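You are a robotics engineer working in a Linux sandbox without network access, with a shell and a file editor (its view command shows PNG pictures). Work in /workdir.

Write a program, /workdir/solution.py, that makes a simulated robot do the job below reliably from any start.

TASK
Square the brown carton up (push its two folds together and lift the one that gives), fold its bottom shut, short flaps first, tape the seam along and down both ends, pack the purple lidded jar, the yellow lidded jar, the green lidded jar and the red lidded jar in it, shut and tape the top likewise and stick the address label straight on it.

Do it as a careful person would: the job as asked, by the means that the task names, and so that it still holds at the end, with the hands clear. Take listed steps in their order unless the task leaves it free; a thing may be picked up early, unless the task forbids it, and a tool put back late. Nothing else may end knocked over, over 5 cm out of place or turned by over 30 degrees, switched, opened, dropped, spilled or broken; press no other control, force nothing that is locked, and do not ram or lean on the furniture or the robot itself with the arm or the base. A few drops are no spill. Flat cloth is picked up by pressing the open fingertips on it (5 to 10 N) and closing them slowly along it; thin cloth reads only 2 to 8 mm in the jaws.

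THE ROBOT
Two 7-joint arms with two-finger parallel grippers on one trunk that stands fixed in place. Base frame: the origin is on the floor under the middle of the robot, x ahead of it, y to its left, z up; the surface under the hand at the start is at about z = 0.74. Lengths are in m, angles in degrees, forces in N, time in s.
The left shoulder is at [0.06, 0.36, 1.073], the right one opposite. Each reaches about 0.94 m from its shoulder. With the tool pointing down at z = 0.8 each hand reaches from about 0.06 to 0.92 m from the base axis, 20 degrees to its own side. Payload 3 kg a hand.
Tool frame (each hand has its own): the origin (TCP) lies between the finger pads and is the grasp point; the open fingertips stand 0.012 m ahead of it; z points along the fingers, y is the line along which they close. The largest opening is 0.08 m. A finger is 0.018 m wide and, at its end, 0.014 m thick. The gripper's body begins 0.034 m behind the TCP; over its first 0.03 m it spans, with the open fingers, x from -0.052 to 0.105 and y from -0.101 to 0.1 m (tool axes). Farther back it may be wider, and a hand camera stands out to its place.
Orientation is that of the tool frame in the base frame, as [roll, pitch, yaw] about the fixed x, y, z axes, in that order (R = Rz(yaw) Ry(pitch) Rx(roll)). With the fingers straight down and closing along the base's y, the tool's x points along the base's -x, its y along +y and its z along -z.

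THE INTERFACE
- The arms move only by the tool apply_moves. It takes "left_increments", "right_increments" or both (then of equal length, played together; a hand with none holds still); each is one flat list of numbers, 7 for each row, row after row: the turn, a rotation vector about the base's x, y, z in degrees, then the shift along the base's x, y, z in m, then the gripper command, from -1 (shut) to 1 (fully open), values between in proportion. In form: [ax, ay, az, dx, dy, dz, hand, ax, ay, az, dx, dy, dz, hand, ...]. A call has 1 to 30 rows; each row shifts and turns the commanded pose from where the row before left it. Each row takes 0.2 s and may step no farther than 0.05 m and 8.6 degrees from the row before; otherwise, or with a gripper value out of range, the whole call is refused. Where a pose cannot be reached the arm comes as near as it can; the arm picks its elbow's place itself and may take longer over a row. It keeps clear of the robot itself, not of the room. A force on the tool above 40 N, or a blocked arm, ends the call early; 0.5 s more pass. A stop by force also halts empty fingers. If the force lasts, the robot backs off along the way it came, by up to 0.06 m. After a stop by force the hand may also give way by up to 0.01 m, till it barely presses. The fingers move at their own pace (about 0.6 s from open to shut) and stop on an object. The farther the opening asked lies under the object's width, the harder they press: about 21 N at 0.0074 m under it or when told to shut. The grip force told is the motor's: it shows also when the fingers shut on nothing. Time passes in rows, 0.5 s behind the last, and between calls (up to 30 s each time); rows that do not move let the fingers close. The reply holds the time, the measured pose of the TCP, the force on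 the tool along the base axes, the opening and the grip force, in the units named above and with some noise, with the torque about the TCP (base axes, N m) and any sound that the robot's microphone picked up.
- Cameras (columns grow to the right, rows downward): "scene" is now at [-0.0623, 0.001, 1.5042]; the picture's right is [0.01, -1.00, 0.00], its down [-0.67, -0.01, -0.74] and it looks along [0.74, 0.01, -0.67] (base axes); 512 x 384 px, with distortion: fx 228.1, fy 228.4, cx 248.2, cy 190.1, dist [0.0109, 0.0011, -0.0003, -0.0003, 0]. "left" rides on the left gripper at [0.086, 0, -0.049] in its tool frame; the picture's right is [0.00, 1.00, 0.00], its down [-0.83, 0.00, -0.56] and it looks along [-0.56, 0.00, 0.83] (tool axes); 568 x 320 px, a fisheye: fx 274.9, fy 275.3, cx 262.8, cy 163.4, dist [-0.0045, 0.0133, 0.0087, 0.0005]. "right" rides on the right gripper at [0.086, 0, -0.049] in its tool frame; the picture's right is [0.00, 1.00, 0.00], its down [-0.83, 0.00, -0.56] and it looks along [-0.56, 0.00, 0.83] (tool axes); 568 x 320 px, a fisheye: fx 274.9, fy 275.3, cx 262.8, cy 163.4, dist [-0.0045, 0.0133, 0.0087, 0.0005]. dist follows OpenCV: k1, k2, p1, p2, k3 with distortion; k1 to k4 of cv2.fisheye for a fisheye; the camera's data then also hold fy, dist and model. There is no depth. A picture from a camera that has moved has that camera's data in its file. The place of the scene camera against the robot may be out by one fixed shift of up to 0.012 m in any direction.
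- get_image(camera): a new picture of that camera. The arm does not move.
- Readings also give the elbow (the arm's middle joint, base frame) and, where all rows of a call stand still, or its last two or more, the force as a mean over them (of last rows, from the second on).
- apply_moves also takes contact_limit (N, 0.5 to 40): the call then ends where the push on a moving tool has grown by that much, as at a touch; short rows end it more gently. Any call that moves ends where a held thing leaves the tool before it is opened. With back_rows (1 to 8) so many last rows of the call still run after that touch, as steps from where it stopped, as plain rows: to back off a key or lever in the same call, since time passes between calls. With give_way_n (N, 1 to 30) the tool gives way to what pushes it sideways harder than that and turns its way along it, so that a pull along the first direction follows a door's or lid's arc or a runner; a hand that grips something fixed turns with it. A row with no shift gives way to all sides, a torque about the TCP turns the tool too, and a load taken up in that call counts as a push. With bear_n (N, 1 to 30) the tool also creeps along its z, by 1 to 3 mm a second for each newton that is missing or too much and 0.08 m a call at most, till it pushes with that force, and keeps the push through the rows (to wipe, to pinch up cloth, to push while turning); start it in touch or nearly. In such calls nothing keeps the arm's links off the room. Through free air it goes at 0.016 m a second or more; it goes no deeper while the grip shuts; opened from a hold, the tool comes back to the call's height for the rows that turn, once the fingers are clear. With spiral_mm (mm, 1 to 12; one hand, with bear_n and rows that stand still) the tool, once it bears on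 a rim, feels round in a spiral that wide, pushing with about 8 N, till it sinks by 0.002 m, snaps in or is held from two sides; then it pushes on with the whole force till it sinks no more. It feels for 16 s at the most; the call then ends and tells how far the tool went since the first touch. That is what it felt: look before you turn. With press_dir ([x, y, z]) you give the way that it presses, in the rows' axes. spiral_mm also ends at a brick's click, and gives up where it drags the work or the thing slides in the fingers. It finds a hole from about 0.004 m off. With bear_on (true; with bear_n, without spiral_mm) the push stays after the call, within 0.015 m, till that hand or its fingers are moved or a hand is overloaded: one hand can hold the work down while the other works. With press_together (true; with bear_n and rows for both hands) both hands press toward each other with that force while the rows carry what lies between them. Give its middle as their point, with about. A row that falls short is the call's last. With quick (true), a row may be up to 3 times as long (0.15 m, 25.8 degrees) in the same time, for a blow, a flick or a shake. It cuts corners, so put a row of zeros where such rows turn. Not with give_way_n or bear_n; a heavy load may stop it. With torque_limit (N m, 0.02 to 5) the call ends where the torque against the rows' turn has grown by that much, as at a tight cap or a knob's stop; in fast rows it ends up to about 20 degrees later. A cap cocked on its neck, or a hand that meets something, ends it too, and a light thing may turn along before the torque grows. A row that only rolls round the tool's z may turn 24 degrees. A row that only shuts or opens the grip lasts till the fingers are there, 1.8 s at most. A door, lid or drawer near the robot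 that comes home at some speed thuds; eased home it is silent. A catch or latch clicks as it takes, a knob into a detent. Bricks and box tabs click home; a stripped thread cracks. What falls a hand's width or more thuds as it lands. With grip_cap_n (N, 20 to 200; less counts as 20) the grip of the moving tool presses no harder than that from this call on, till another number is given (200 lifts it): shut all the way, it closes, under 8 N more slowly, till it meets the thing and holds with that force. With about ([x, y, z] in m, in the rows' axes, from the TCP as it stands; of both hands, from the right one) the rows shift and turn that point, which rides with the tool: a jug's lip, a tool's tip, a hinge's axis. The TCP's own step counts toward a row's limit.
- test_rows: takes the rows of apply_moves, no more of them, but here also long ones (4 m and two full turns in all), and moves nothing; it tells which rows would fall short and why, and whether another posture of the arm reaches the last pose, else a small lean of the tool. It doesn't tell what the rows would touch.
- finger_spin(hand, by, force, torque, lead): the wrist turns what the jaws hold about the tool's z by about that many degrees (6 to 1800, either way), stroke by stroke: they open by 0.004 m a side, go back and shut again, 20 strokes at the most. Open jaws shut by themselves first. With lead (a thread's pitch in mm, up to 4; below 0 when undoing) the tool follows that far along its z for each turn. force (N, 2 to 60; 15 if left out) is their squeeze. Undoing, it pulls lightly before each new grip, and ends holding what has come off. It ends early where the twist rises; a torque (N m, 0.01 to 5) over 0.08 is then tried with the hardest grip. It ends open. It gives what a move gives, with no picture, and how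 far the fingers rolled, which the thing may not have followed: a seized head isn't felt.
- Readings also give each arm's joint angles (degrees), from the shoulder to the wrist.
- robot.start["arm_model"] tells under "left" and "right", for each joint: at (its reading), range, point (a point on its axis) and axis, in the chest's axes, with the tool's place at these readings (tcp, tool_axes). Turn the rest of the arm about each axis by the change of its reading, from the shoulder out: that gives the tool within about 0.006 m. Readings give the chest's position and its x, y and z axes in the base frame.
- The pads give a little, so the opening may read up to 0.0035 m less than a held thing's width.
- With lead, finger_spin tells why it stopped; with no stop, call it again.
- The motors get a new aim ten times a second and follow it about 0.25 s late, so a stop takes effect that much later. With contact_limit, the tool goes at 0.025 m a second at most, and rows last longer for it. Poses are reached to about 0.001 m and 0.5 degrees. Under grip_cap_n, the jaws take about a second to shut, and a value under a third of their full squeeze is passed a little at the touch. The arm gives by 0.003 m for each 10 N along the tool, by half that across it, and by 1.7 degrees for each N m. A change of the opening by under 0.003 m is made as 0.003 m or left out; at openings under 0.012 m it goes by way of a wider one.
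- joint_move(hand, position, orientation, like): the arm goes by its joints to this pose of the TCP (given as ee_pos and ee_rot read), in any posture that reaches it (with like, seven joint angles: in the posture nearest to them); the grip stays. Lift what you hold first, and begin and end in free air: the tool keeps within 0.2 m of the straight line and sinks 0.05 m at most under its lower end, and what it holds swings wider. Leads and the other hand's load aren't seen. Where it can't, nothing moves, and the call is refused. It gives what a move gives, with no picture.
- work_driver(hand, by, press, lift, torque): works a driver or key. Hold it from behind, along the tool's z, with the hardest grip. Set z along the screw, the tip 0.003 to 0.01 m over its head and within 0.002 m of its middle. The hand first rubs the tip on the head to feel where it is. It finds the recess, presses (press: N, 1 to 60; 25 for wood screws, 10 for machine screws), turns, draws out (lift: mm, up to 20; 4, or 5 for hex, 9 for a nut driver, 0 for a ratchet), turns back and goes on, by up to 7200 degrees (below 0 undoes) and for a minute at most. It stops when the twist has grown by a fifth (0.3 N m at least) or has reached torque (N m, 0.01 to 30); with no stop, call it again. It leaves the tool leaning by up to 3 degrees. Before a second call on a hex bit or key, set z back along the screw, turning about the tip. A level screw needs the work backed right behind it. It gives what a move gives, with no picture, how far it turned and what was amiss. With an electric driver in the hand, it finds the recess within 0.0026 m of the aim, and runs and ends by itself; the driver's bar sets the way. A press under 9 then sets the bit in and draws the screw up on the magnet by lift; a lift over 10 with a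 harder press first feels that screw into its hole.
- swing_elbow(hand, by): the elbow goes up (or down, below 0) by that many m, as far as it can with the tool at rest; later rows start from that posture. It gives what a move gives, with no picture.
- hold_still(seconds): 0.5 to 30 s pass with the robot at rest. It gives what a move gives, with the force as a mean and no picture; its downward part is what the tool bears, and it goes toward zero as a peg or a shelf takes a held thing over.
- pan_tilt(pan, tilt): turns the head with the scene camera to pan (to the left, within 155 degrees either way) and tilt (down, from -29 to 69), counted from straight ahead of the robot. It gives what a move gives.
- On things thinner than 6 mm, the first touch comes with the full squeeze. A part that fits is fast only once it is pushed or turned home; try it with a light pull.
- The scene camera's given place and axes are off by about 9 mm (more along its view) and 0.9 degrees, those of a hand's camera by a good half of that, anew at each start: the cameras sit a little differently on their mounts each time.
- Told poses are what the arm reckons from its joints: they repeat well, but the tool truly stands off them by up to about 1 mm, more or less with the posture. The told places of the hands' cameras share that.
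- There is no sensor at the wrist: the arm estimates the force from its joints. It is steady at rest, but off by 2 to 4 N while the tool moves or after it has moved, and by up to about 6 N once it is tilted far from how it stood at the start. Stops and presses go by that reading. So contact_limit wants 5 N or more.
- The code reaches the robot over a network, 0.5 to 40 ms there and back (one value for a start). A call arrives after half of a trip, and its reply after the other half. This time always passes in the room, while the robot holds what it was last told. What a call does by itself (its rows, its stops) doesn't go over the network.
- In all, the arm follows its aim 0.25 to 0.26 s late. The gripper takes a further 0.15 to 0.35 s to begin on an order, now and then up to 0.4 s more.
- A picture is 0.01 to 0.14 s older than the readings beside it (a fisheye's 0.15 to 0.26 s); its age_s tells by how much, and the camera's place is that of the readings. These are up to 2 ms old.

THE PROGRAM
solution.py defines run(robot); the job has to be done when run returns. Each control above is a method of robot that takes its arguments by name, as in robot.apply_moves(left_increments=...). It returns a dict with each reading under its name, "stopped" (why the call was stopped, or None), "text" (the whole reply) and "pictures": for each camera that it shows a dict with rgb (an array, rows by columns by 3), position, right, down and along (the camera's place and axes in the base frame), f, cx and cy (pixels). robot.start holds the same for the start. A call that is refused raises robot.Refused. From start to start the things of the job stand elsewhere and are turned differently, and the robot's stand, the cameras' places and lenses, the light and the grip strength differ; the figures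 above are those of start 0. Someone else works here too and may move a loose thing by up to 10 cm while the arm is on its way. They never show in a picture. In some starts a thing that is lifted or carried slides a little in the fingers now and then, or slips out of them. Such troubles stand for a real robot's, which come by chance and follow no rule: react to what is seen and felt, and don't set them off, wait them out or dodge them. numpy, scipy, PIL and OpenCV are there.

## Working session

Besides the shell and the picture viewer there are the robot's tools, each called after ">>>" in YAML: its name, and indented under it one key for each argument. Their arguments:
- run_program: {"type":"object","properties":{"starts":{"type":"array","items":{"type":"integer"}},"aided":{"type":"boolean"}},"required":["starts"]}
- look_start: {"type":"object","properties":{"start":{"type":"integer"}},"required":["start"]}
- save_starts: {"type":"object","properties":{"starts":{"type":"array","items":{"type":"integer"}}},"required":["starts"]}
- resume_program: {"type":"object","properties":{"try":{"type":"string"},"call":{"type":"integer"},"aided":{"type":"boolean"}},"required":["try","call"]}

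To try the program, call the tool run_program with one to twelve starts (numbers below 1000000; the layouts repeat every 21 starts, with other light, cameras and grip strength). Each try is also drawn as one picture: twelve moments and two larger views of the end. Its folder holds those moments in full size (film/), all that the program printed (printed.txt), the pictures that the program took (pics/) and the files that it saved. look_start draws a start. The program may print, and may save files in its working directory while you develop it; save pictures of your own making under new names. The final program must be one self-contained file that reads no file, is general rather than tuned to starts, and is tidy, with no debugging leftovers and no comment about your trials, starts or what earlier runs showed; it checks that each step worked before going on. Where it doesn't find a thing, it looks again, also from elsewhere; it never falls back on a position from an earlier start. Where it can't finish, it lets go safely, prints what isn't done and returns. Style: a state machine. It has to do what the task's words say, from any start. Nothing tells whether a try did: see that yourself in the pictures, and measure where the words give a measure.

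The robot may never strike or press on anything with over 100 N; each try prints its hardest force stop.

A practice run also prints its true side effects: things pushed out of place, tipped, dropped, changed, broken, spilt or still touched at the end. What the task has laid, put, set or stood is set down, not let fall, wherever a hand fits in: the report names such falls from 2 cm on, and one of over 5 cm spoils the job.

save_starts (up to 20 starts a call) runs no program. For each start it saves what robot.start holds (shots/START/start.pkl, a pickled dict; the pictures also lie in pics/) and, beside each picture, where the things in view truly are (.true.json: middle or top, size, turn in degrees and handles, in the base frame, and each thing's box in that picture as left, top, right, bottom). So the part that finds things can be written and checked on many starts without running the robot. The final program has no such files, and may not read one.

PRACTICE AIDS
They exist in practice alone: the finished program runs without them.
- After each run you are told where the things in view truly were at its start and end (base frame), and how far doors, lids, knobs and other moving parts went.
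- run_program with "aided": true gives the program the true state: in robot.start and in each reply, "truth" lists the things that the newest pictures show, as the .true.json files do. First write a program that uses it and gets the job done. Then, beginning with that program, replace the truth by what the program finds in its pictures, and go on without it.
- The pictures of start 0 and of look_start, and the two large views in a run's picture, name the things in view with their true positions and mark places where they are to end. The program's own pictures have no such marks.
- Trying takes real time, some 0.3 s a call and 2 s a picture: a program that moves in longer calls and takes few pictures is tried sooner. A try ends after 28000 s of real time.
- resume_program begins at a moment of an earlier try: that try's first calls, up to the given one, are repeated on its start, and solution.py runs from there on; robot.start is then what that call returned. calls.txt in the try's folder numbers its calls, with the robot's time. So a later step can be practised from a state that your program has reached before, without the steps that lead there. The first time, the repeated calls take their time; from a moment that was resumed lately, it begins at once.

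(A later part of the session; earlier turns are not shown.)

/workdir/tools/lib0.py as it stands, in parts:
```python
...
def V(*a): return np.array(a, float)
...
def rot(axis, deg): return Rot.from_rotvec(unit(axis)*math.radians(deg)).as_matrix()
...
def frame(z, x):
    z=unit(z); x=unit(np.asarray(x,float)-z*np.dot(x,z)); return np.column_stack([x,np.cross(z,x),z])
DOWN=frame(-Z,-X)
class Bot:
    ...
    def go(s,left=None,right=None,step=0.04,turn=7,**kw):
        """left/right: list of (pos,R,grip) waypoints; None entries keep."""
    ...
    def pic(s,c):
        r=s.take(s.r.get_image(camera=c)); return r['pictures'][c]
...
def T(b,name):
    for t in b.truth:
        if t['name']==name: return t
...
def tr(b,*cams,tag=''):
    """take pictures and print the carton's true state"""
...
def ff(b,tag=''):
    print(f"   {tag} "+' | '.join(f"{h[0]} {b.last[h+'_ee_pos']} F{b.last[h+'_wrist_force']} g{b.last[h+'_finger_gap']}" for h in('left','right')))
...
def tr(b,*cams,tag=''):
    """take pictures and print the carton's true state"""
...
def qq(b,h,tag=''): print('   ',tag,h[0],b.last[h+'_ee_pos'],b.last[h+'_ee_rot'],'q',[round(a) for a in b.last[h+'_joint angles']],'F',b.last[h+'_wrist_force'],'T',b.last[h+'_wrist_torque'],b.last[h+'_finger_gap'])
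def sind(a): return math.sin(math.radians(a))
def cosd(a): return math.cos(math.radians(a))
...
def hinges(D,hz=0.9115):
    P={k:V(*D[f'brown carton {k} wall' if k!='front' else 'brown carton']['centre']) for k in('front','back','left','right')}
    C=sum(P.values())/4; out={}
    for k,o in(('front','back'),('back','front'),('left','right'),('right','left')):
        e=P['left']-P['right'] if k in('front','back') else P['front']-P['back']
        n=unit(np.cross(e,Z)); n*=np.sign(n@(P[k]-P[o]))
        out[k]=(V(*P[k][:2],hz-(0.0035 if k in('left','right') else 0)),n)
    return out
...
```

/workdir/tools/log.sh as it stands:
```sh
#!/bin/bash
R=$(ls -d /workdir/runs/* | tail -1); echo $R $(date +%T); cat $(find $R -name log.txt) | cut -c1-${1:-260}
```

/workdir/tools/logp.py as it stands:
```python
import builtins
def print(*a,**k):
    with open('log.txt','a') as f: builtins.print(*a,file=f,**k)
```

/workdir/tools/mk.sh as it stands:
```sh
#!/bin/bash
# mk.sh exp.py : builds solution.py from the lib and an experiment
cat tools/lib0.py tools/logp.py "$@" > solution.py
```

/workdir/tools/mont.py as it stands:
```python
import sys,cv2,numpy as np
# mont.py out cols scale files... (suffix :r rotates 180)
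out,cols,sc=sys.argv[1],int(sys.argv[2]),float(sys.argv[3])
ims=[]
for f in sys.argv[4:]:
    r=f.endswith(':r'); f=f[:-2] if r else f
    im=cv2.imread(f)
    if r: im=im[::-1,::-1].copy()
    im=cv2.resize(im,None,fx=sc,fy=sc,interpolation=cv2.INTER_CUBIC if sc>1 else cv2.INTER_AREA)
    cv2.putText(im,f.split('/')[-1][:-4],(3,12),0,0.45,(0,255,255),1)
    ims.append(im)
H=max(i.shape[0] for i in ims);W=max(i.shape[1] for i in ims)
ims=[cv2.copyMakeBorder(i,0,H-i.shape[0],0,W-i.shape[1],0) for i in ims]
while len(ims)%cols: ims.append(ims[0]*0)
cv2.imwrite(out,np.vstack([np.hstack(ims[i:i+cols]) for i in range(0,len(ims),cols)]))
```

```bash
cd /workdir; tools/log.sh 200
```

```text
/workdir/runs/023_start19 21:49:21
[] t=124.1 c=[0.611, -0.086, 0.861] yaw=-39.0 tilt=90 in=[0.656, -0.031, 0.906] kbf=-52 ktf=0 kw=96 fbf=-52 ftf=0 lbf=0 lw=84 rbf=0 rw=84
   [10, 20, 33] l [0.5997, 0.0151, 0.9609] F[-3.8, 4.9, 0.5] g0.0598 | r [0.7234, -0.0869, 0.9615] F[2.5, -3.2, -1.3] g0.0601
[] t=130.4 c=[0.616, -0.091, 0.861] yaw=-39.0 tilt=90 in=[0.661, -0.035, 0.906] kbf=-52 kw=91 fbf=-52 lbf=36 ltf=0 lw=89 rbf=34 rtf=0 rw=89
   [45, 58, 70] l [0.6194, -0.0015, 0.9402] F[-1.5, 1.7, 1.9] g0.0598 | r [0.7042, -0.0699, 0.9398] F[1.7, -3.4, 0.8] g0.0601
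[] t=132.2 c=[0.615, -0.09, 0.861] yaw=-39.0 tilt=90 in=[0.66, -0.034, 0.906] kbf=-52 kw=91 fbf=-52 lbf=69 ltf=0 lw=89 rbf=69 rtf=0 rw=89
   [82] l [0.6214, -0.0033, 0.9313] F[-1.1, 1.3, 4.8] g0.0598 | r [0.7017, -0.0676, 0.9314] F[1.9, -2.1, 2.5] g0.0601
[] t=133.1 c=[0.615, -0.09, 0.861] yaw=-39.0 tilt=90 in=[0.66, -0.034, 0.906] kbf=-52 kw=91 fbf=-52 lbf=80 ltf=0 lw=89 rbf=79 rtf=0 rw=89
   [92] l [0.6223, -0.0038, 0.9237] F[0.3, 0.2, 4.7] g0.0598 | r [0.7008, -0.0668, 0.9232] F[0.2, -0.2, 3.3] g0.0603
[] t=133.9 c=[0.615, -0.09, 0.861] yaw=-39.0 tilt=90 in=[0.66, -0.034, 0.906] kbf=-52 kw=91 fbf=-52 lbf=90 ltf=0 lw=89 rbf=90 rtf=0 rw=89
   [100] l [0.6219, -0.0037, 0.9167] F[-1.5, 1.4, 5.6] g0.0598 | r [0.7011, -0.0668, 0.9163] F[0.3, -0.9, 2.2] g0.0601
[] t=134.6 c=[0.615, -0.09, 0.861] yaw=-39.0 tilt=90 in=[0.66, -0.034, 0.906] kbf=-52 kw=91 fbf=-52 lbf=100 ltf=0 lw=89 rbf=100 rtf=0 rw=89
[rest] t=145.4 c=[0.615, -0.09, 0.861] yaw=-39.0 tilt=90 in=[0.66, -0.034, 0.906] kbf=-52 kw=91 fbf=-52 ftf=0 lbf=59 ltf=0 lw=89 rbf=59 rtf=0 rw=89
   0.03 l [0.7581, 0.0842, 1.0308] F[0.8, 0.6, -0.8] g0.0 | r [0.6314, -0.0708, 0.9435] F[-0.9, -0.3, 1.7] g0.08
[] t=150.9 c=[0.615, -0.09, 0.861] yaw=-39.0 tilt=90 in=[0.66, -0.034, 0.906] kbf=-52 kw=91 fbf=-52 ftf=0 lbf=70 ltf=0 lw=89 rbf=69 rw=89
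   0.012 l [0.7581, 0.0842, 1.0307] F[0.8, 0.6, -0.8] g0.0 | r [0.6313, -0.0712, 0.9261] F[0.5, 0.2, 2.1] g0.08
[] t=152.1 c=[0.615, -0.09, 0.861] yaw=-39.0 tilt=90 in=[0.659, -0.034, 0.906] kbf=-52 kw=91 fbf=-52 ftf=1 lbf=86 ltf=0 lw=89 rbf=86 rw=89
   0.002 l [0.758, 0.0843, 1.0308] F[0.8, 0.5, -0.8] g0.0 | r [0.6311, -0.0713, 0.9167] F[-1.8, 0.2, 5.2] g0.0796
[] t=153.0 c=[0.615, -0.09, 0.861] yaw=-39.0 tilt=90 in=[0.66, -0.034, 0.906] kbf=-52 kw=91 fbf=-52 ftf=0 lbf=97 ltf=0 lw=89 rbf=96 rw=89
    l [0.7235, 0.0419, 0.9718] F[1.3, 2.5, -1.7] g0.0 | r [0.6308, -0.0717, 0.9163] F[-2.8, -0.6, 4.9] g0.0798
[] t=157.5 c=[0.615, -0.09, 0.861] yaw=-39.0 tilt=89 in=[0.659, -0.035, 0.907] kbf=-16 kw=91 fbf=-52 ftf=-1 lbf=97 ltf=0 lw=89 rbf=97 rw=89
   0 l [0.7135, 0.0289, 0.97] F[2.5, 3.5, -0.5] g0.0 | r [0.6306, -0.0718, 0.9162] F[-2.9, -1.1, 4.7] g0.0798
[] t=158.6 c=[0.614, -0.091, 0.861] yaw=-39.0 tilt=90 in=[0.659, -0.035, 0.906] kbf=1 kw=92 fbf=-52 ftf=0 lbf=97 ltf=0 lw=88 rbf=97 rw=88
   24 l [0.7007, 0.0128, 0.9658] F[2.3, 1.1, 2.6] g0.0 | r [0.6306, -0.0717, 0.9162] F[-2.7, -0.6, 4.7] g0.0798
[] t=159.8 c=[0.614, -0.091, 0.861] yaw=-39.0 tilt=90 in=[0.659, -0.035, 0.906] kbf=27 kw=92 fbf=-52 ftf=1 lbf=97 ltf=0 lw=88 rbf=97 rw=88
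   36 l [0.6949, 0.0064, 0.9626] F[4.7, 2.9, -0.8] g0.0 | r [0.6302, -0.0723, 0.9159] F[-4.4, -2.6, 5.2] g0.08
[] t=160.7 c=[0.614, -0.091, 0.861] yaw=-39.0 tilt=89 in=[0.659, -0.035, 0.907] kbf=37 kw=91 fbf=-52 ftf=0 lbf=98 ltf=0 lw=89 rbf=98 rw=89
   50 l [0.6897, -0.0002, 0.9546] F[4.8, 2.3, 1.2] g0.0 | r [0.6304, -0.0725, 0.9158] F[-4.6, -2.3, 5.0] g0.08
[] t=161.7 c=[0.614, -0.091, 0.861] yaw=-39.0 tilt=89 in=[0.658, -0.036, 0.907] kbf=50 kw=92 fbf=-52 ftf=0 lbf=98 ltf=0 lw=88 rbf=98 rw=88
   65 l [0.6863, -0.0053, 0.9466] F[4.3, 4.5, 4.5] g0.0 | r [0.6303, -0.0729, 0.9155] F[-4.8, -3.9, 4.8] g0.08
[] t=162.6 c=[0.612, -0.093, 0.861] yaw=-39.0 tilt=90 in=[0.657, -0.038, 0.906] kbf=58 kw=92 fbf=-52 ftf=4 lbf=98 ltf=0 lw=88 rbf=98 rw=88
   80 l [0.6831, -0.0096, 0.9364] F[6.0, 3.3, 5.1] g0.0 | r [0.6304, -0.0729, 0.9156] F[-4.6, -3.3, 4.5] g0.08
[] t=163.5 c=[0.612, -0.094, 0.861] yaw=-39.0 tilt=90 in=[0.657, -0.038, 0.906] kbf=77 kw=92 fbf=-52 ftf=4 lbf=98 ltf=0 lw=88 rbf=98 rw=88
   90 l [0.6799, -0.013, 0.9286] F[2.8, 0.7, 6.9] g0.0 | r [0.6306, -0.0726, 0.9158] F[-3.0, -2.1, 4.0] g0.08
[] t=164.6 c=[0.612, -0.093, 0.861] yaw=-39.0 tilt=90 in=[0.657, -0.038, 0.906] kbf=91 kw=92 fbf=-52 ftf=4 lbf=98 ltf=0 lw=88 rbf=98 rw=88
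     l [0.6799, -0.013, 0.9286] [179.8, 34.7, 50.9] q [9, 48, 20, 72, 19, 72, -112] F [2.8, 0.7, 6.9] T [0.22, -0.07, 0.0] 0.0
[] t=166.1 c=[0.611, -0.094, 0.861] yaw=-39.0 tilt=90 in=None kbf=90 ktf=0 kw=92 fbf=-52 ftf=4 lbf=90 ltf=0 lw=88 rbf=90 rtf=0 rw=88
    l [0.6797, -0.014, 0.9288] F[0.4, 1.4, 6.7] g0.0 | r [0.5977, -0.1118, 0.9723] F[-3.1, -1.8, -1.7] g0.0
[] t=170.2 c=[0.612, -0.094, 0.861] yaw=-39.0 tilt=90 in=None kbf=90 ktf=0 kw=92 fbf=-10 lbf=90 ltf=0 lw=88 rbf=90 rtf=0 rw=88
   0 l [0.68, -0.0136, 0.9288] F[0.4, 1.8, 7.0] g0.0 | r [0.6077, -0.0984, 0.9703] F[-2.6, -1.2, -0.8] g0.0
[] t=171.3 c=[0.612, -0.094, 0.861] yaw=-39.0 tilt=90 in=None kbf=90 ktf=1 kw=92 fbf=8 lbf=90 ltf=0 lw=88 rbf=90 rtf=0 rw=88
   24 l [0.6802, -0.0134, 0.9288] F[1.3, 1.7, 6.2] g0.0 | r [0.6217, -0.0833, 0.9653] F[-3.7, -4.5, -1.5] g0.0
[] t=172.4 c=[0.612, -0.093, 0.861] yaw=-39.0 tilt=90 in=None kbf=90 ktf=1 kw=92 fbf=32 lbf=90 ltf=0 lw=88 rbf=90 rtf=0 rw=88
   36 l [0.6807, -0.013, 0.9289] F[1.5, 3.6, 6.9] g0.0 | r [0.627, -0.0757, 0.9619] F[-5.2, -4.3, -1.3] g0.0
[] t=173.4 c=[0.612, -0.093, 0.862] yaw=-39.0 tilt=90 in=None kbf=90 ktf=1 kw=92 fbf=42 lbf=90 ltf=0 lw=88 rbf=90 rtf=0 rw=88
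   50 l [0.681, -0.0127, 0.9289] F[2.4, 3.8, 6.0] g0.0 | r [0.6332, -0.0686, 0.9555] F[-4.5, -4.7, -0.6] g0.0
[] t=174.3 c=[0.612, -0.092, 0.861] yaw=-39.0 tilt=90 in=None kbf=90 ktf=2 kw=92 fbf=52 lbf=90 ltf=0 lw=88 rbf=90 rtf=0 rw=88
   65 l [0.6808, -0.0129, 0.9289] F[2.3, 3.8, 6.9] g0.0 | r [0.6377, -0.0627, 0.9465] F[-5.2, -4.9, 1.1] g0.0
[] t=175.3 c=[0.613, -0.091, 0.861] yaw=-39.0 tilt=90 in=None kbf=90 ktf=3 kw=92 fbf=64 ftf=1 lbf=90 lw=88 rbf=90 rtf=0 rw=88
   80 l [0.6808, -0.0129, 0.9289] F[2.6, 3.3, 6.5] g0.0 | r [0.6412, -0.0586, 0.9352] F[-4.8, -4.4, 1.1] g0.0
[] t=176.2 c=[0.613, -0.091, 0.861] yaw=-39.0 tilt=90 in=None kbf=90 ktf=3 kw=92 fbf=81 ftf=0 lbf=90 lw=88 rbf=90 rtf=0 rw=88
   90 l [0.6807, -0.013, 0.9288] F[2.4, 3.2, 6.6] g0.0 | r [0.6426, -0.0566, 0.9292] F[-4.4, -3.8, 2.6] g0.0
[] t=177.1 c=[0.613, -0.091, 0.861] yaw=-39.0 tilt=90 in=None kbf=90 ktf=3 kw=92 fbf=89 ftf=0 lbf=90 ltf=0 lw=88 rbf=90 rw=88
   96 l [0.6801, -0.0134, 0.9283] F[3.3, 2.0, 12.8] g0.0 | r [0.6434, -0.0557, 0.9278] F[-4.9, -4.1, 10.1] g0.0
[] t=188.8 c=[0.613, -0.091, 0.861] yaw=-39.0 tilt=90 in=None kbf=90 ktf=3 kw=92 fbf=90 ftf=0 lbf=90 ltf=0 lw=88 rbf=90 rw=88
   102 l [0.6804, -0.0131, 0.9282] F[-0.5, 5.9, 22.1] g0.0 | r [0.6436, -0.0554, 0.9276] F[-6.6, -4.1, 18.5] g0.0
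[] t=189.9 c=[0.614, -0.09, 0.861] yaw=-39.0 tilt=90 in=[0.658, -0.034, 0.906] kbf=90 ktf=4 kw=92 fbf=90 ftf=0 lbf=90 lw=88 rbf=90 rw=88
[rest] t=192.0 c=[0.612, -0.092, 0.861] yaw=-39.0 tilt=90 in=None kbf=52 ktf=2 kw=92 fbf=52 ftf=2 lbf=88 ltf=0 lw=88 rbf=88 rtf=0 rw=88
```

```bash
cd /workdir
tail -5 runs/023_start19/calls.txt; ls runs/023_start19/pics | tail -8; cat exp/e9.py exp/e10.py | head -80; ls tmp | head -50
```

```text
154 191.1 s apply_moves
155 192.0 s apply_moves
156 192.0 s get_image
157 192.0 s get_image
158 192.0 s get_image
179_left.json
179_left.png
182_left.json
182_left.png
183_right.json
183_right.png
184_scene.json
184_scene.png
def run(robot):
    b=Bot(robot); b.grip={'left':-1,'right':-1}
    x,c=0.617,0.002
    # carry it to the right first
    b.go(right=(V(x,-0.30,0.93),DOWN))
    b.go(left=(b.cmd['left'][0]+V(0,-0.07,0),),step=0.02); c-=0.07
    def rp2(th):
        a=math.radians(th); h=0.14*math.sin(a); z=h-0.02
        if th<90: return V(x,c-0.112-0.14*math.cos(a),0.754+max(0.0,z)),DOWN
        return V(x,c-0.112-0.11*math.cos(a),0.754+0.11*math.sin(a)+0.003*(th-90)/60),DOWN
    def rel(): 
        b.go(right=[rp2(t) for t in (120,100,80,60)],step=0.02); b.go(right=(b.cmd['right'][0]+V(0,-0.01,0.0),)); tr(b,'right',tag='rest')
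    b.go(right=rp2(55)); 
    b.go(right=[rp2(t) for t in (70,85,100,112,125)],step=0.02); tr(b,'right',tag='125'); b.take(robot.hold_still(seconds=10)); ff(b); rel()
    b.take(robot.hold_still(seconds=20)); tr(b,'right',tag='rest20')
    for top in (140,152,160):
        b.go(right=[rp2(t) for t in (70,85,100,112,125,(125+top)/2,top)],step=0.02); ff(b); tr(b,'right',tag=top); rel()
    b.take(robot.hold_still(seconds=20)); tr(b,'right','scene',tag='rest20')
def run(robot):
    b=Bot(robot); b.grip={'left':-1,'right':-1}
    x,c=0.617,0.002
    def rp2(th):
        a=math.radians(th); h=0.14*math.sin(a); z=h-0.02
        if th<90: return V(x,c-0.112-0.14*math.cos(a),0.754+max(0.0,z)),DOWN
        return V(x,c-0.112-0.11*math.cos(a),0.754+0.11*math.sin(a)+0.003*(th-90)/60),DOWN
    b.go(right=[(V(x,-0.2,0.93),DOWN),rp2(55)]); 
    b.go(right=[rp2(t) for t in (70,85,100,112,125,132)],step=0.02); tr(b,'right',tag='125'); b.take(robot.hold_still(seconds=12)); ff(b)
    b.go(right=[rp2(t) for t in (120,100,80,70)]+[(V(0.6,-0.3,1.0),DOWN)],step=0.03); tr(b,'right',tag='rest')
    p0,R0=b.cmd['left']
    for al in (0,15,30,45,60,75,90):
        a=math.radians(al)
        b.go(left=(p0+V(0.06*math.sin(a),0,0.04+0.226*math.sin(a)),rot(Y,al)@R0)); qq(b,'left',al)
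        if al in (0,45,90): tr(b,'scene','right')
    d=40; u=rot(Z,-d)@X; v=np.cross(Z,u); C=V(0.665,-0.03,0)
    R=rot(Z,-90-d)@rot(Y,90)@R0
    for k in (0.33,0.66,1):
        b.go(left=(b.cmd['left'][0]*(1-k)+k*(C+0.072*v+0.032*(R[:,0])+V(0,0,1.0)),rot(Z,(-90-d)*k)@rot(Y,90)@R0)); qq(b,'left',k)
    tr(b,'scene','right')
    for z in (0.98,0.975,0.97,0.965):
        b.go(left=(V(*b.cmd['left'][0][:2],z),),step=0.005); qq(b,'left',z); tr(b,'right')
    b.go(left=[(None,None,-0.3)]*3); b.go(left=(b.cmd['left'][0]+0.08*Z,)); tr(b,'left','right','scene')
a.png
k.py
m0.png
m1.png
r.py
```

View /workdir/runs/023_start19/film.png

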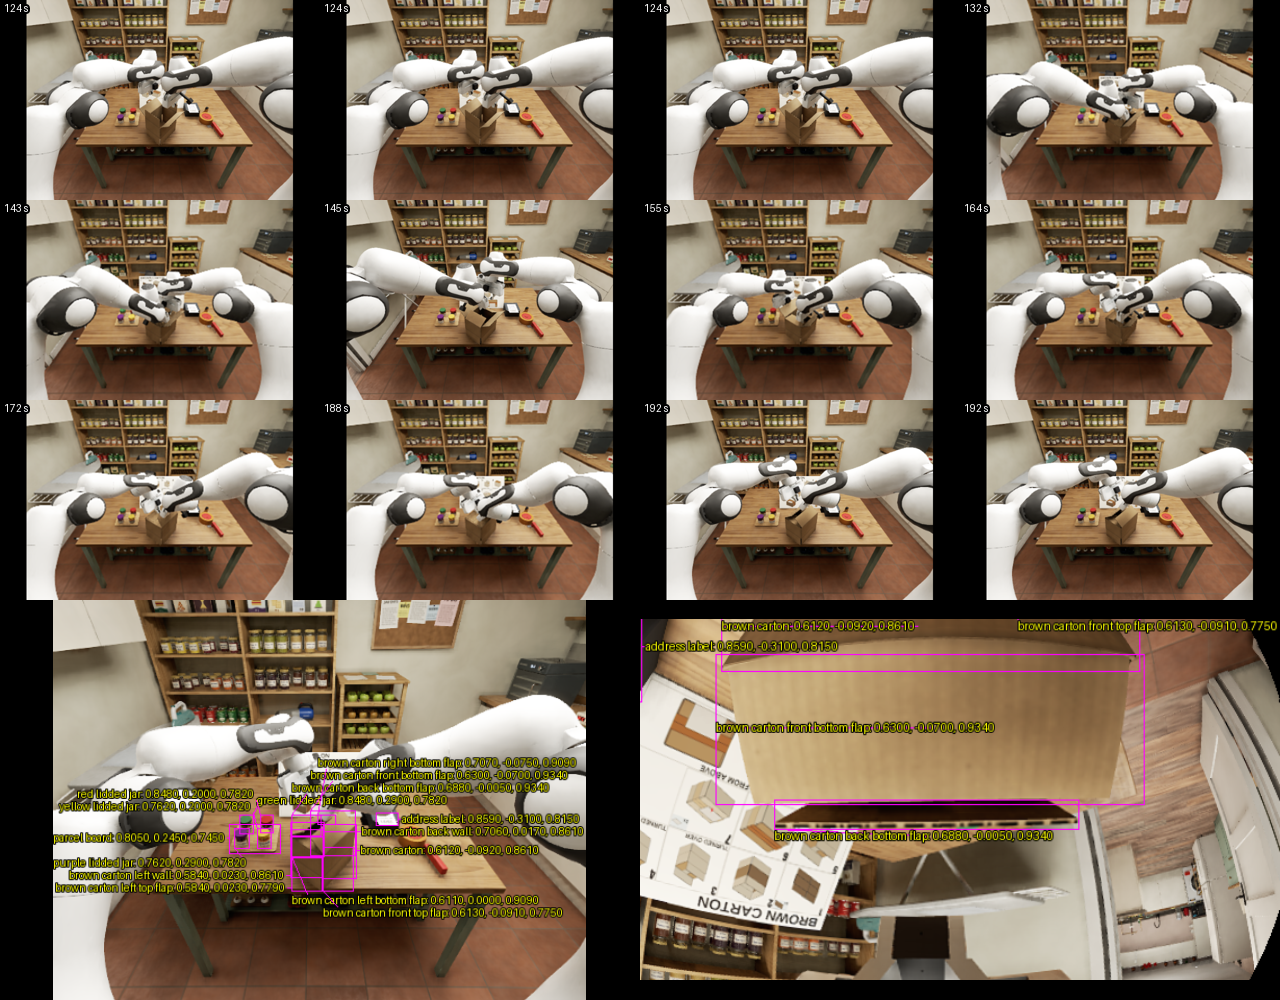

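```bash
cd /workdir; for r in 002_start1 004_start19 005_start19 006_start20 012_start19; do echo $r $(ls runs/$r/pics/*.png | xargs -n1 basename | tr '\n' ' '); done; cat exp/e2.py exp/e3.py exp/e8.py | head -90
```

```text
002_start1 000_left.png 000_right.png 000_scene.png
004_start19 000_left.png 000_right.png 000_scene.png 003_right.png 006_right.png 008_right.png 012_right.png 014_right.png 018_right.png 021_right.png 024_scene.png
005_start19 000_left.png 000_right.png 000_scene.png 002_right.png 004_right.png 006_right.png 013_right.png 016_left.png 021_left.png 026_left.png 028_scene.png
006_start20 000_left.png 000_right.png 000_scene.png 005_right.png 010_right.png 014_right.png 019_right.png 026_left.png 030_left.png 032_left.png 033_right.png
012_start19 000_left.png 000_right.png 000_scene.png 002_right.png 011_left.png 018_left.png 025_left.png 027_left.png 030_left.png 032_left.png 034_left.png 036_left.png 038_left.png 041_left.png 042_scene.png
def run(robot):
    b=Bot(robot)
    b.go(right=(V(0.6,-0.42,1.0),DOWN),left=(V(0.5,0.3,1.05),DOWN))
    tip=V(0.885,-0.44,0.77)
    for eye,tg,dn in ((V(0.87,-0.44,0.93),tip,Y),(V(0.87,-0.55,0.86),tip,Z),(V(0.86,-0.56,0.80),tip,Z),(V(0.76,-0.44,0.98),V(0.76,-0.44,0.74),Y)):
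        p,R=look_from(eye,tg,dn); print(p)
        b.go(right=(p+V(0,0,0.08),R)); b.go(right=[(p,R),(p,R)]); b.pic('right'); b.show()
        b.go(right=(p+V(0,0,0.08),R))
    b.go(right=(V(0.6,-0.15,0.95),DOWN))
    t=V(0.6,-0.15,0.98)
    for eye,dn in ((V(0,0.22,0.0),Z),(V(-0.14,0.16,-0.05),Z)):
        p,Rl=look_from(t+eye,t,dn)
        b.go(left=(p+V(-0.05,0.1,0.05),Rl)); b.go(left=[(p,Rl),(p,Rl)]); b.pic('left'); b.show()
    b.go(right=[(None,None,-1)]*5); b.pic('left'); b.pic('right')
def run(robot):
    b=Bot(robot)
    b.go(right=(V(0.75,-0.05,0.85),DOWN),left=(V(0.5,0.35,1.0),DOWN))
    b.go(right=[(V(0.75,-0.05,0.77),DOWN),(V(0.75,-0.05,0.76),DOWN)],step=0.02)
    b.go(right=(V(0.62,-0.06,0.76),DOWN),step=0.02)
    b.go(right=(V(0.62,-0.06,0.85),DOWN))
    for var in 'AB':
        if var=='A': RL=tilt(-Y,0,Y); RR=tilt(Y,0,-Y); g=0.25; w=0.009
        else: RL=RR=DOWN; g=-1; w=0.014
        b.go(right=(V(0.62,-0.27,0.85),RR,g),left=(V(0.62,0.15,0.85),RL,g))
        D=tr(b,'left',tag=var)
        c=V(*D['brown carton']['centre']); yl=c[1]+0.095+w; yr=c[1]-0.235-w; x=c[0]
        b.go(right=(V(x,yr-0.008,0.7525),RR),left=(V(x,yl+0.006,0.7515),RL),step=0.02); ff(b,'down')
        d=0
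        def push(d,h): b.go(right=(V(x,yr+d,0.7525+h),RR),left=(V(x,yl-d,0.7515),RL),step=0.003); ff(b,(d,h))
        for i in range(8):
            d=0.0025*i; push(d,0)
            if b.force('right')[1]<-24: break
        tr(b,'right')
        for h in (0.005,0.012,0.02,0.035):
            push(d+h*h/0.28/2,h); D=tr(b,'right')
        if D['brown carton left wall']['now']>5: break
        push(d,0.002); push(-0.008,0.002)
        b.go(right=(V(x,yr-0.01,0.85),RR),left=(V(x,yl+0.01,0.85),RL))
    tr(b,'scene','left')
def run(robot):
    b=Bot(robot); b.grip={'left':-1,'right':-1}
    x,c=0.617,-0.001
    RP=frame(X,-Y); p=V(x-0.0505-0.07+0.015,c-0.03,0.742)
    b.go(left=(V(0.45,0.1,0.92),DOWN,-0.5))
    jm(b,'left',p+V(-0.06,0,0.03),RP,[65,54,-7,116,-118,80,-96]); qq(b,'left')
    b.go(left=(p-0.04*X,RP)); qq(b,'left'); tr(b,'left','scene')
    b.go(left=(p,RP),step=0.015); b.go(left=[(None,None,-1)]*3); b.show('pinch'); tr(b,'left','right')
    def rp2(th):
        a=math.radians(th); h=0.14*math.sin(a); z=h-0.02
        y=-0.14*math.cos(a) if th<90 else -z/math.tan(a)
        return V(x,c-0.095-0.014-0.003+y,0.742+max(0.0,z)+0.012),DOWN
    for th in (25,40,60,80,95,110,125):
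        b.go(right=rp2(th),step=0.012); ff(b,th); tr(b,'right')
    b.go(right=[rp2(100),rp2(80)],step=0.015); b.go(right=(b.cmd['right'][0]+V(0,-0.03,0.06),)); tr(b,'right','scene'); b.show()
```

```bash
cd /workdir; python3 tools/mont.py tmp/a.png 2 1.4 runs/006_start20/pics/0{05,10,14,19}_right.png; python3 tools/mont.py tmp/b.png 2 1.4 runs/005_start19/pics/00{2,4,6}_right.png:r runs/005_start19/pics/016_left.png; cat runs/012_start19/solution.py | sed -n '/^def run/,$p'; cat runs/012_start19/log.txt | cut -c1-200
```

```text
def run(robot):
    b=Bot(robot)
    b.go(right=(V(0.6,-0.42,1.0),DOWN),left=(V(0.5,0.45,1.05),DOWN))
    b.pic('right'); g=T(b,'red tape gun')
    G=rot(Z,g['yaw']); p=V(*g['centre'])+G@V(-0.048,-0.017,-0.003); R=G@DOWN
    b.go(right=[(p+V(0,0,0.08),R,0.2)]); b.go(right=(p,R),step=0.015)
    b.go(right=[(None,None,-1)]*4); fq(b,'grasp')
    b.go(right=(p+V(0,0,0.25),R),step=0.02)
    ROL=V(-0.189,-0.033,0)
    def gp(roller,a):
        R=frame(Y,Z*math.cos(math.radians(a))+X*math.sin(math.radians(a))); return roller-R@ROL,R
    y=-0.06; x=0.785
    b.go(right=(V(0.6,-0.2,1.1),gp(Z,-10)[1]))
    b.go(right=gp(V(x,y,0.80),-10),left=look_from(V(0.66,y+0.17,0.86),V(0.74,y,0.76),Z)); 
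    def see(tag):
        b.pic('left'); print(tag,[t for t in b.truth if 'tape' in t['name'] or t['name']=='brown carton'])
    see('air'); fq(b)
    b.go(right=gp(V(x,y,0.772),-10),step=0.01); fq(b)
    f0=b.force('right')[2]
    for z in np.arange(0.768,0.73,-0.003):
        b.go(right=gp(V(x,y,z),-10),step=0.002); fq(b,z)
        if b.force('right')[2]-f0>7: break
    see('pressed')
    for x in (0.775,0.76,0.74,0.71,0.68):
        b.go(right=gp(V(x,y,z),-10),step=0.005); fq(b,x)
    see('dragged')
    for a in (10,25,36):
        b.go(right=[gp(V(x,y,z),aa) for aa in np.linspace(a-10,a,4)],step=0.02); fq(b,a); see(a)
    for dz,a in ((0.01,40),(0.02,47),(0.03,55),(0.05,60)):
        b.go(right=gp(V(x-dz/2,y,z+dz),a),step=0.01); fq(b,dz); see(dz)
    b.pic('scene')
   grasp r [0.7001, -0.45, 0.7661] [180.0, 0.1, -169.9] F[-1.4, 0.5, -1.6] g0.0221 []
air [{'name': 'brown carton', 'centre': [0.75, 0.02, 0.742], 'size': [0.19, 0.101, 0.004], 'yaw': -90.0, 'tilt': 0, 'foot_top_z': [0.74, 0.743]}, {'name': 'red tape gun', 'centre': [0.809, -0.061, 0.9
    r [0.7837, -0.0592, 0.9924] [88.3, -79.9, -178.3] F[-3.1, -2.9, -8.5] g0.0221 []
    r [0.7839, -0.0595, 0.964] [88.3, -80.0, -178.3] F[-0.9, -3.4, -9.0] g0.0221 []
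   0.768 r [0.7841, -0.0595, 0.9607] [88.6, -80.0, -178.6] F[-1.7, -3.4, -8.7] g0.0221 []
   0.765 r [0.7841, -0.0598, 0.9576] [88.6, -80.0, -178.6] F[-2.0, -3.2, -8.8] g0.0221 []
   0.762 r [0.7842, -0.0592, 0.9565] [89.0, -79.9, -178.9] F[-2.5, -3.0, -4.4] g0.0221 []
   0.759 r [0.7847, -0.0587, 0.9562] [89.9, -80.0, -179.8] F[-3.0, -3.4, 2.1] g0.0221 []
pressed [{'name': 'brown carton', 'centre': [0.75, 0.02, 0.742], 'size': [0.19, 0.101, 0.004], 'yaw': -90.0, 'tilt': 0, 'foot_top_z': [0.74, 0.744]}, {'name': 'red tape gun', 'centre': [0.81, -0.061, 
   0.775 r [0.7748, -0.059, 0.9562] [90.3, -79.4, 179.8] F[-1.7, -1.7, 0.9] g0.0221 []
   0.76 r [0.7593, -0.0582, 0.9561] [91.1, -79.3, 179.1] F[-0.4, -2.4, 1.1] g0.0221 []
   0.74 r [0.7398, -0.0581, 0.9562] [90.8, -79.2, 179.3] F[0.7, -2.1, 1.2] g0.0221 []
   0.71 r [0.7098, -0.0585, 0.9562] [91.0, -79.1, 179.1] F[-0.3, -2.9, 1.6] g0.0221 []
   0.68 r [0.6798, -0.0582, 0.9563] [90.8, -79.2, 179.3] F[-0.2, -3.1, 2.6] g0.0221 []
dragged [{'name': 'brown carton', 'centre': [0.75, 0.02, 0.742], 'size': [0.19, 0.101, 0.004], 'yaw': -90.0, 'tilt': 0, 'foot_top_z': [0.74, 0.744]}, {'name': 'red tape gun', 'centre': [0.706, -0.061,
   10 r [0.7445, -0.0589, 0.9434] [-90.8, -79.3, 0.9] F[-2.0, -2.3, -0.9] g0.0221 []
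10 [{'name': 'brown carton', 'centre': [0.75, 0.02, 0.742], 'size': [0.19, 0.101, 0.004], 'yaw': -90.0, 'tilt': 0, 'foot_top_z': [0.74, 0.744]}, {'name': 'red tape gun', 'centre': [0.752, -0.061, 0.89
   25 r [0.789, -0.0594, 0.9185] [-90.3, -64.2, 0.4] F[-1.3, -2.3, -2.9] g0.0221 []
25 [{'name': 'brown carton', 'centre': [0.75, 0.02, 0.742], 'size': [0.19, 0.101, 0.004], 'yaw': -90.0, 'tilt': 0, 'foot_top_z': [0.74, 0.744]}, {'name': 'red tape gun', 'centre': [0.783, -0.062, 0.86
   36 r [0.8171, -0.0589, 0.8938] [-90.2, -53.1, 0.1] F[-1.7, -3.5, -4.1] g0.0221 []
36 [{'name': 'brown carton', 'centre': [0.75, 0.02, 0.742], 'size': [0.19, 0.101, 0.004], 'yaw': -90.0, 'tilt': 0, 'foot_top_z': [0.74, 0.744]}, {'name': 'red tape gun', 'centre': [0.802, -0.062, 0.84
   0.01 r [0.821, -0.0594, 0.893] [-89.9, -50.5, -0.1] F[-0.9, -1.8, -8.2] g0.0221 []
0.01 [{'name': 'brown carton', 'centre': [0.75, 0.02, 0.742], 'size': [0.19, 0.101, 0.004], 'yaw': -90.0, 'tilt': 0, 'foot_top_z': [0.74, 0.743]}, {'name': 'red tape gun', 'centre': [0.804, -0.062, 0.
   0.02 r [0.8299, -0.0588, 0.8846] [-89.8, -43.0, -0.3] F[-1.4, -3.1, -8.7] g0.0221 []
0.02 [{'name': 'brown carton', 'centre': [0.75, 0.02, 0.742], 'size': [0.19, 0.101, 0.004], 'yaw': -90.0, 'tilt': 0, 'foot_top_z': [0.74, 0.743]}, {'name': 'red tape gun', 'centre': [0.807, -0.061, 0.
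off right 0.0081 ['right hand out of reach, approached as far as the arm can: row 2 (row 2: joint 7 at its end (1 is at the shoulder); short by 0.005 m and 2.0 degrees)']
   0.03 r [0.8355, -0.0587, 0.8777] [-90.2, -36.7, 0.0] F[-1.1, -2.8, -3.0] g0.0221 []
0.03 [{'name': 'brown carton', 'centre': [0.75, 0.02, 0.742], 'size': [0.19, 0.101, 0.004], 'yaw': -90.0, 'tilt': 0, 'foot_top_z': [0.74, 0.744]}, {'name': 'red tape gun', 'centre': [0.808, -0.061, 0.
off right 0.0011 ['right hand out of reach, approached as far as the arm can: row 1 (row 1: joint 7 at its end (1 is at the shoulder); short by 0.002 m and 3.0 degrees)']
   0.05 r [0.8341, -0.0597, 0.8747] [-89.8, -33.4, -0.3] F[0.1, -1.2, -4.9] g0.0221 []
0.05 [{'name': 'brown carton', 'centre': [0.75, 0.02, 0.742], 'size': [0.19, 0.101, 0.004], 'yaw': -90.0, 'tilt': 0, 'foot_top_z': [0.74, 0.744]}, {'name': 'red tape gun', 'centre': [0.804, -0.062, 0.
```

View /workdir/tmp/a.png

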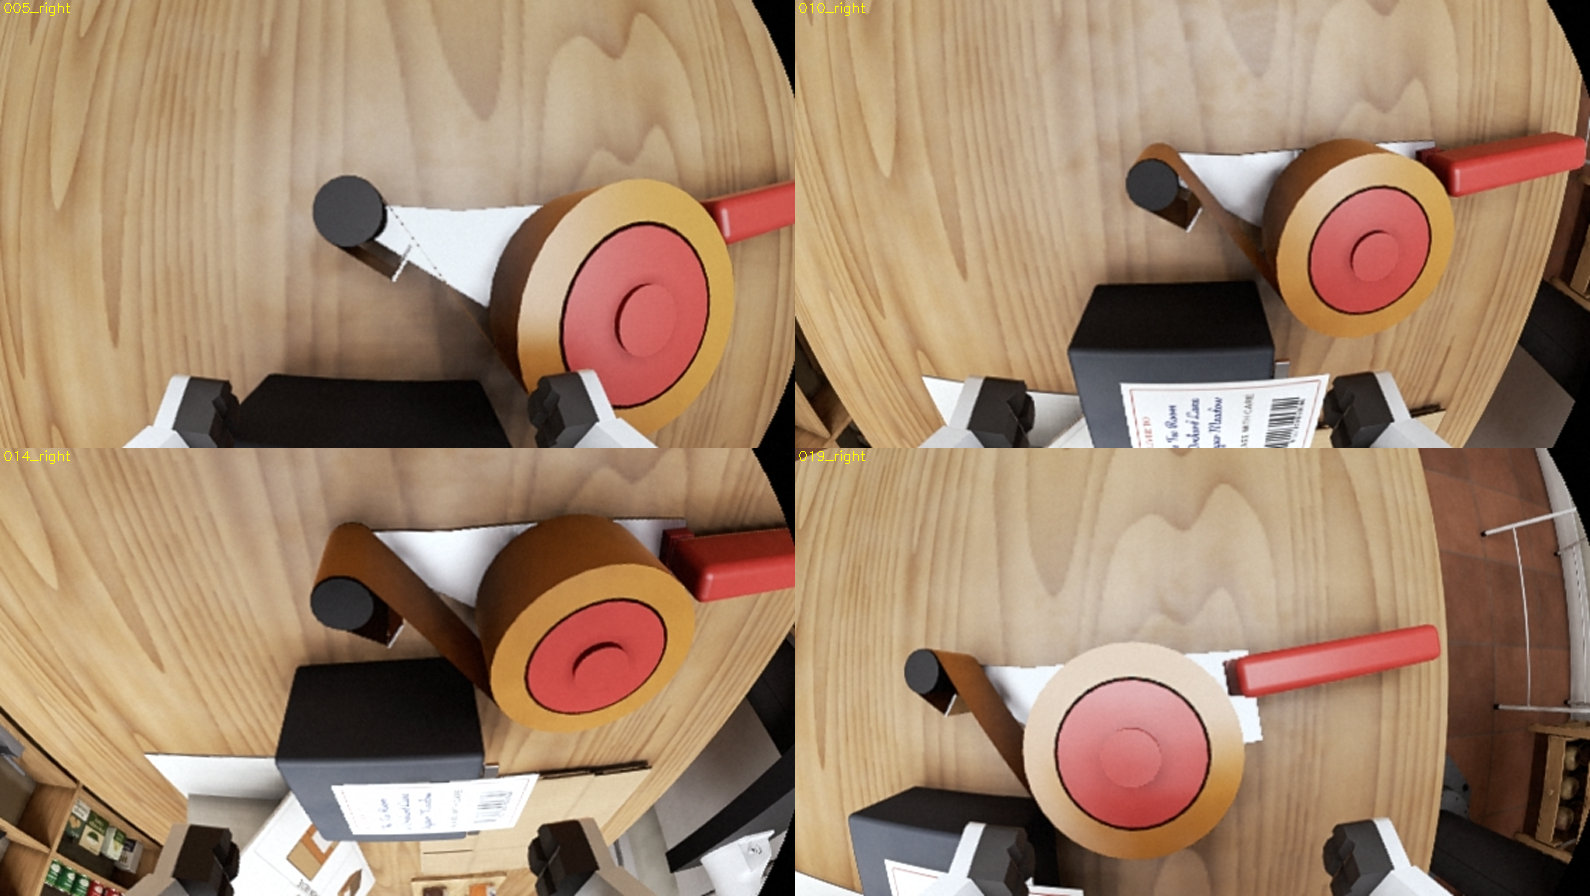

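View /workdir/tmp/b.png

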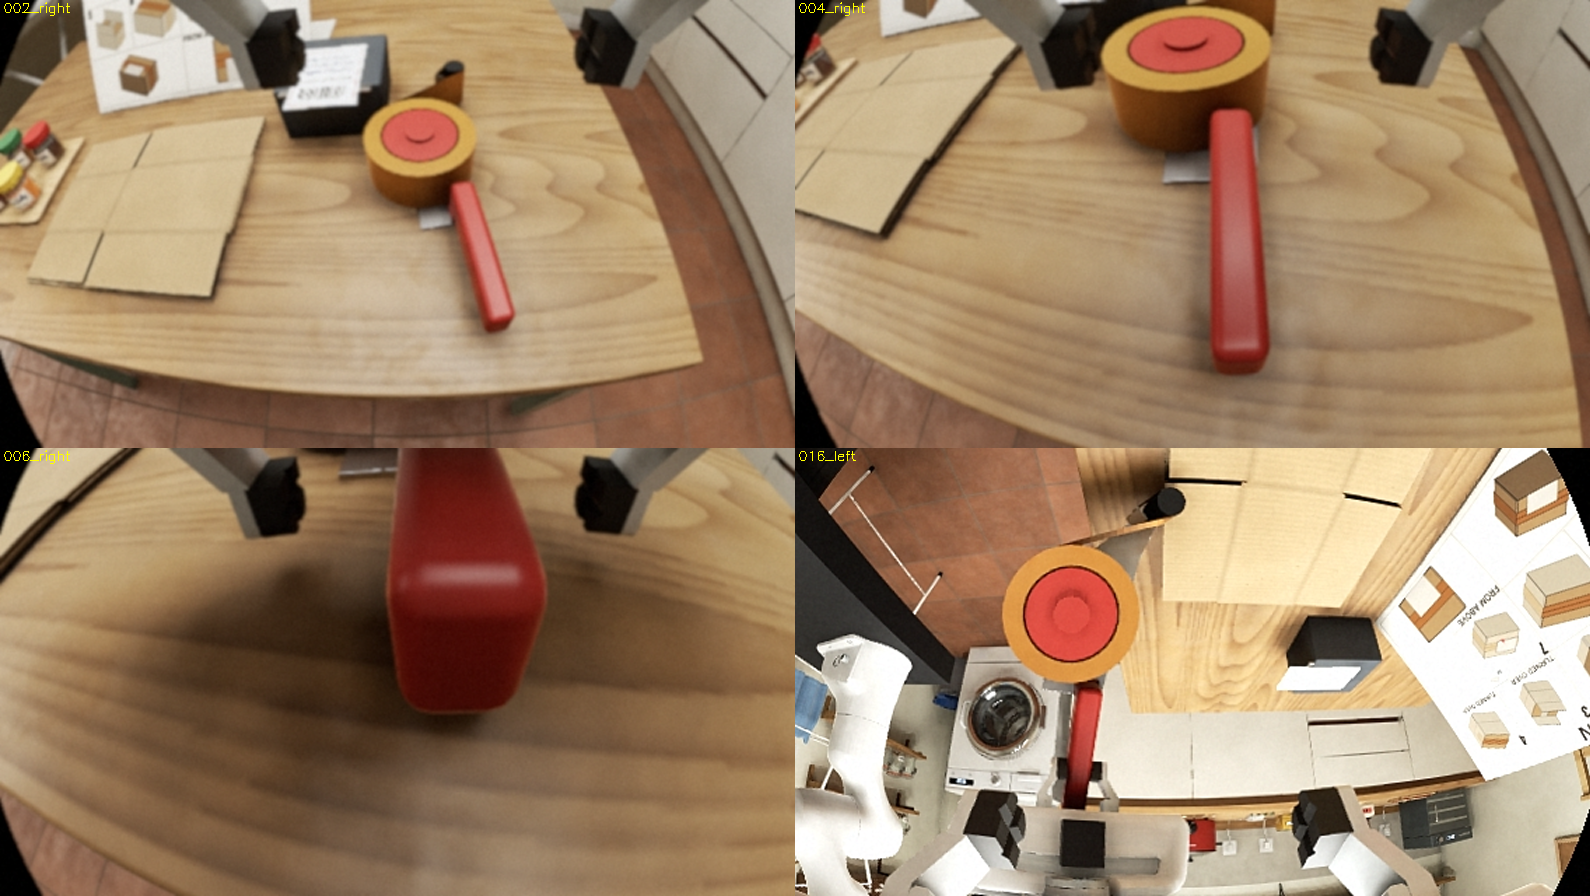

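```bash
cd /workdir; cat >> tools/lib0.py <<'E'

def sq(D,hz=0.9115):
    H=hinges(D); C=sum(h[0] for h in H.values())/4; of=H['front'][1]; ol=np.cross(of,Z); ol*=np.sign(ol@H['left'][1])
    return {'front':(V(*(C+0.0718*of)[:2],hz),of),'back':(V(*(C-0.0718*of)[:2],hz),-of),'left':(V(*(C+0.0968*ol)[:2],hz-0.0035),ol),'right':(V(*(C-0.0968*ol)[:2],hz-0.0035),-ol)}
ROL=V(-0.189,-0.033,0)
def gunpose(roller,a,u):
    R=frame(np.cross(Z,u),Z*cosd(a)+u*sind(a)); return roller-R@ROL,R
def snd(r):
    for l in r['text'].split('\n'):
        if 'sound' in l or 'hear' in l or 'micro' in l: print('   SOUND',l)
E
cat > exp/e18.py <<'E'
def run(robot):
    b=Bot(robot); b.grip={'left':-1,'right':-1}
    C=V(0.659,-0.0375,0.9133); u=rot(Z,-39)@X; v=np.cross(Z,u)
    RL=frame(-Z*cosd(20)+u*sind(20),-u)
    def hold(h): return C-0.06*u+(0.009+h)*Z-0.003*RL[:,2],RL
    b.go(left=[(V(0.68,0.1,1.06),rot(Z,-90)@DOWN,0.0),hold(0.07)],right=[(V(0.58,-0.25,1.05),DOWN,1),(V(0.62,-0.42,1.0),DOWN)])
    b.go(left=hold(0.008),step=0.012); ff(b); tr(b,'left')
    for h in (0,-0.006,-0.012,-0.016): b.go(left=hold(h),step=0.004); ff(b,h)
    tr(b,'left')
    b.pic('right'); g=T(b,'red tape gun')
    G=rot(Z,g['yaw']); p=V(*g['centre'])+G@V(-0.048,-0.017,-0.003); R=G@DOWN
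    b.go(right=[(p+V(0,0,0.08),R,0.2)]); b.go(right=(p,R),step=0.015)
    b.go(right=[(None,None,-1)]*4); qq(b,'right','grasp')
    b.go(right=(p+V(0,0,0.25),R),step=0.02)
    W=0.0986+0.0125
    def gp(uu,zz,a): return gunpose(C+uu*u+zz*Z,a,u)
    b.go(right=(V(0.65,-0.32,1.12),gp(0,0,20)[1])); qq(b,'right')
    b.go(right=[gp(W+0.03,0.03,20),gp(W+0.02,-0.055,20)],step=0.03); qq(b,'right'); D=tr(b,'left','scene'); print(D.get('red tape gun'))
    for d in (0.005,0,-0.004,-0.008,-0.012):
        r=b.go(right=gp(W+d,-0.055,20),step=0.003); qq(b,'right',d); snd(r)
    tr(b,'left','scene')
    for z in (-0.04,-0.02,-0.004):
        r=b.go(right=gp(W-0.012,z,20),step=0.005); qq(b,'right',z); snd(r)
    tr(b,'left','scene')
    for th in (30,60,90):
        pr=0.012-0.006*th/90
        r=b.go(right=gp(0.0986+(0.0125-pr)*cosd(th),(0.0125-pr)*sind(th),20-15*th/90),step=0.005); qq(b,'right',th); snd(r)
    for uu in (0.08,0.05,0.02):
        r=b.go(right=gp(uu,0.0065,5),step=0.008); qq(b,'right',uu); snd(r); tr(b,'left')
    D=tr(b,'left','scene'); print(list(D)); print(r['text'])
E
tools/mk.sh exp/e18.py
```

```text
(no output)
```

>>> resume_program:
  try: "runs/023_start19"
  call: 158
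  aided: true

```text
start 19: the program crashed; ended at 202 s after 9 calls; force stops 0; side effects: jam carton back bottom is still touched; jam carton front bottom is still touched; picture: runs/024_start19/film.png
truly, at the start (base frame, m): brown carton middle [0.75, 0.02, 0.742], turned -90.0 degrees; purple lidded jar middle [0.762, 0.29, 0.782], turned -98.0 degrees; brown carton inside top [0.705, 0.02, 0.813], turned -90.0 degrees; yellow lidded jar middle [0.762, 0.2, 0.782], turned -80.0 degrees; green lidded jar middle [0.848, 0.29, 0.782], turned -85.0 degrees; red lidded jar middle [0.848, 0.2, 0.782], turned -102.0 degrees; address label middle [0.859, -0.31, 0.815], turned -90.0 degrees; brown carton back bottom flap middle [0.664, -0.12, 0.751], turned to 0.0 degrees (shut 90.0, open 0.0); brown carton back wall middle [0.75, -0.12, 0.751], turned to 178.0 degrees (shut 90.0, open 0.0); brown carton front bottom flap middle [0.664, 0.02, 0.742], turned to 0.0 degrees (shut 90.0, open 0.0); brown carton left bottom flap middle [0.668, 0.045, 0.748], turned to 0.0 degrees (shut 90.0, open 0.0); parcel board middle [0.805, 0.245, 0.745], turned -90.0 degrees
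truly, at the end (base frame, m): brown carton middle [0.612, -0.092, 0.861], turned -39.0 degrees; purple lidded jar middle [0.762, 0.29, 0.782], turned -98.0 degrees; brown carton inside top [0.657, -0.036, 0.906], turned -39.0 degrees; yellow lidded jar middle [0.762, 0.2, 0.782], turned -80.0 degrees; green lidded jar middle [0.848, 0.29, 0.782], turned -85.0 degrees; red lidded jar middle [0.848, 0.2, 0.782], turned -102.0 degrees; address label middle [0.859, -0.31, 0.815], turned -90.0 degrees; brown carton left bottom flap middle [0.611, 0.0, 0.908], turned to 90.0 degrees (shut 90.0, open 0.0); brown carton front bottom flap middle [0.635, -0.064, 0.912], turned to 90.3 degrees (shut 90.0, open 0.0); brown carton back bottom flap middle [0.684, -0.011, 0.912], turned to 90.3 degrees (shut 90.0, open 0.0); brown carton left wall middle [0.584, 0.023, 0.861], turned to 88.0 degrees (shut 90.0, open 0.0); brown carton back wall middle [0.706, 0.017, 0.861], turned to 92.0 degrees (shut 90.0, open 0.0); brown carton right bottom flap middle [0.707, -0.075, 0.908], turned to 90.0 degrees (shut 90.0, open 0.0); brown carton left top flap middle [0.584, 0.023, 0.779], turned to 0.0 degrees (shut 90.0, open 0.0); brown carton right wall middle [0.735, -0.098, 0.861], turned to 88.0 degrees (shut 90.0, open 0.0); brown carton front top flap middle [0.613, -0.091, 0.775], turned to 1.4 degrees (shut 90.0, open 0.0)
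truly, parts that move: brown carton back bottom flap turns from 90 (shut) to 0 (open) degrees: 0 at the start, -52 to 90.6 on the way, 90.3 at the end; brown carton back wall turns from 90 (shut) to 0 (open) degrees: 178 at the start, 90.9 to 178 on the way, 92 at the end; brown carton front bottom flap turns from 90 (shut) to 0 (open) degrees: 0 at the start, -52.3 to 90.4 on the way, 90.3 at the end; brown carton left bottom flap turns from 90 (shut) to 0 (open) degrees: 0 at the start, 0 to 100.6 on the way, 90 at the end; brown carton right bottom flap turns from 90 (shut) to 0 (open) degrees: 0 at the start, 0 to 100 on the way, 90 at the end; brown carton right wall turns from 90 (shut) to 0 (open) degrees: 84.5 at the start, 84.5 to 89.1 on the way, 88 at the end; brown carton left wall turns from 90 (shut) to 0 (open) degrees: 84.5 at the start, 84.5 to 89.1 on the way, 88 at the end; brown carton back top flap turns from 90 (shut) to 0 (open) degrees: 0.3 at the start, 0 to 3.6 on the way, 1.5 at the end
Traceback (most recent call last):
  File "solution.py", line 187, in run
    G=rot(Z,g['yaw']); p=V(*g['centre'])+G@V(-0.048,-0.017,-0.003); R=G@DOWN
            ~^^^^^^^
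TypeError: 'NoneType' object is not subscriptable
```

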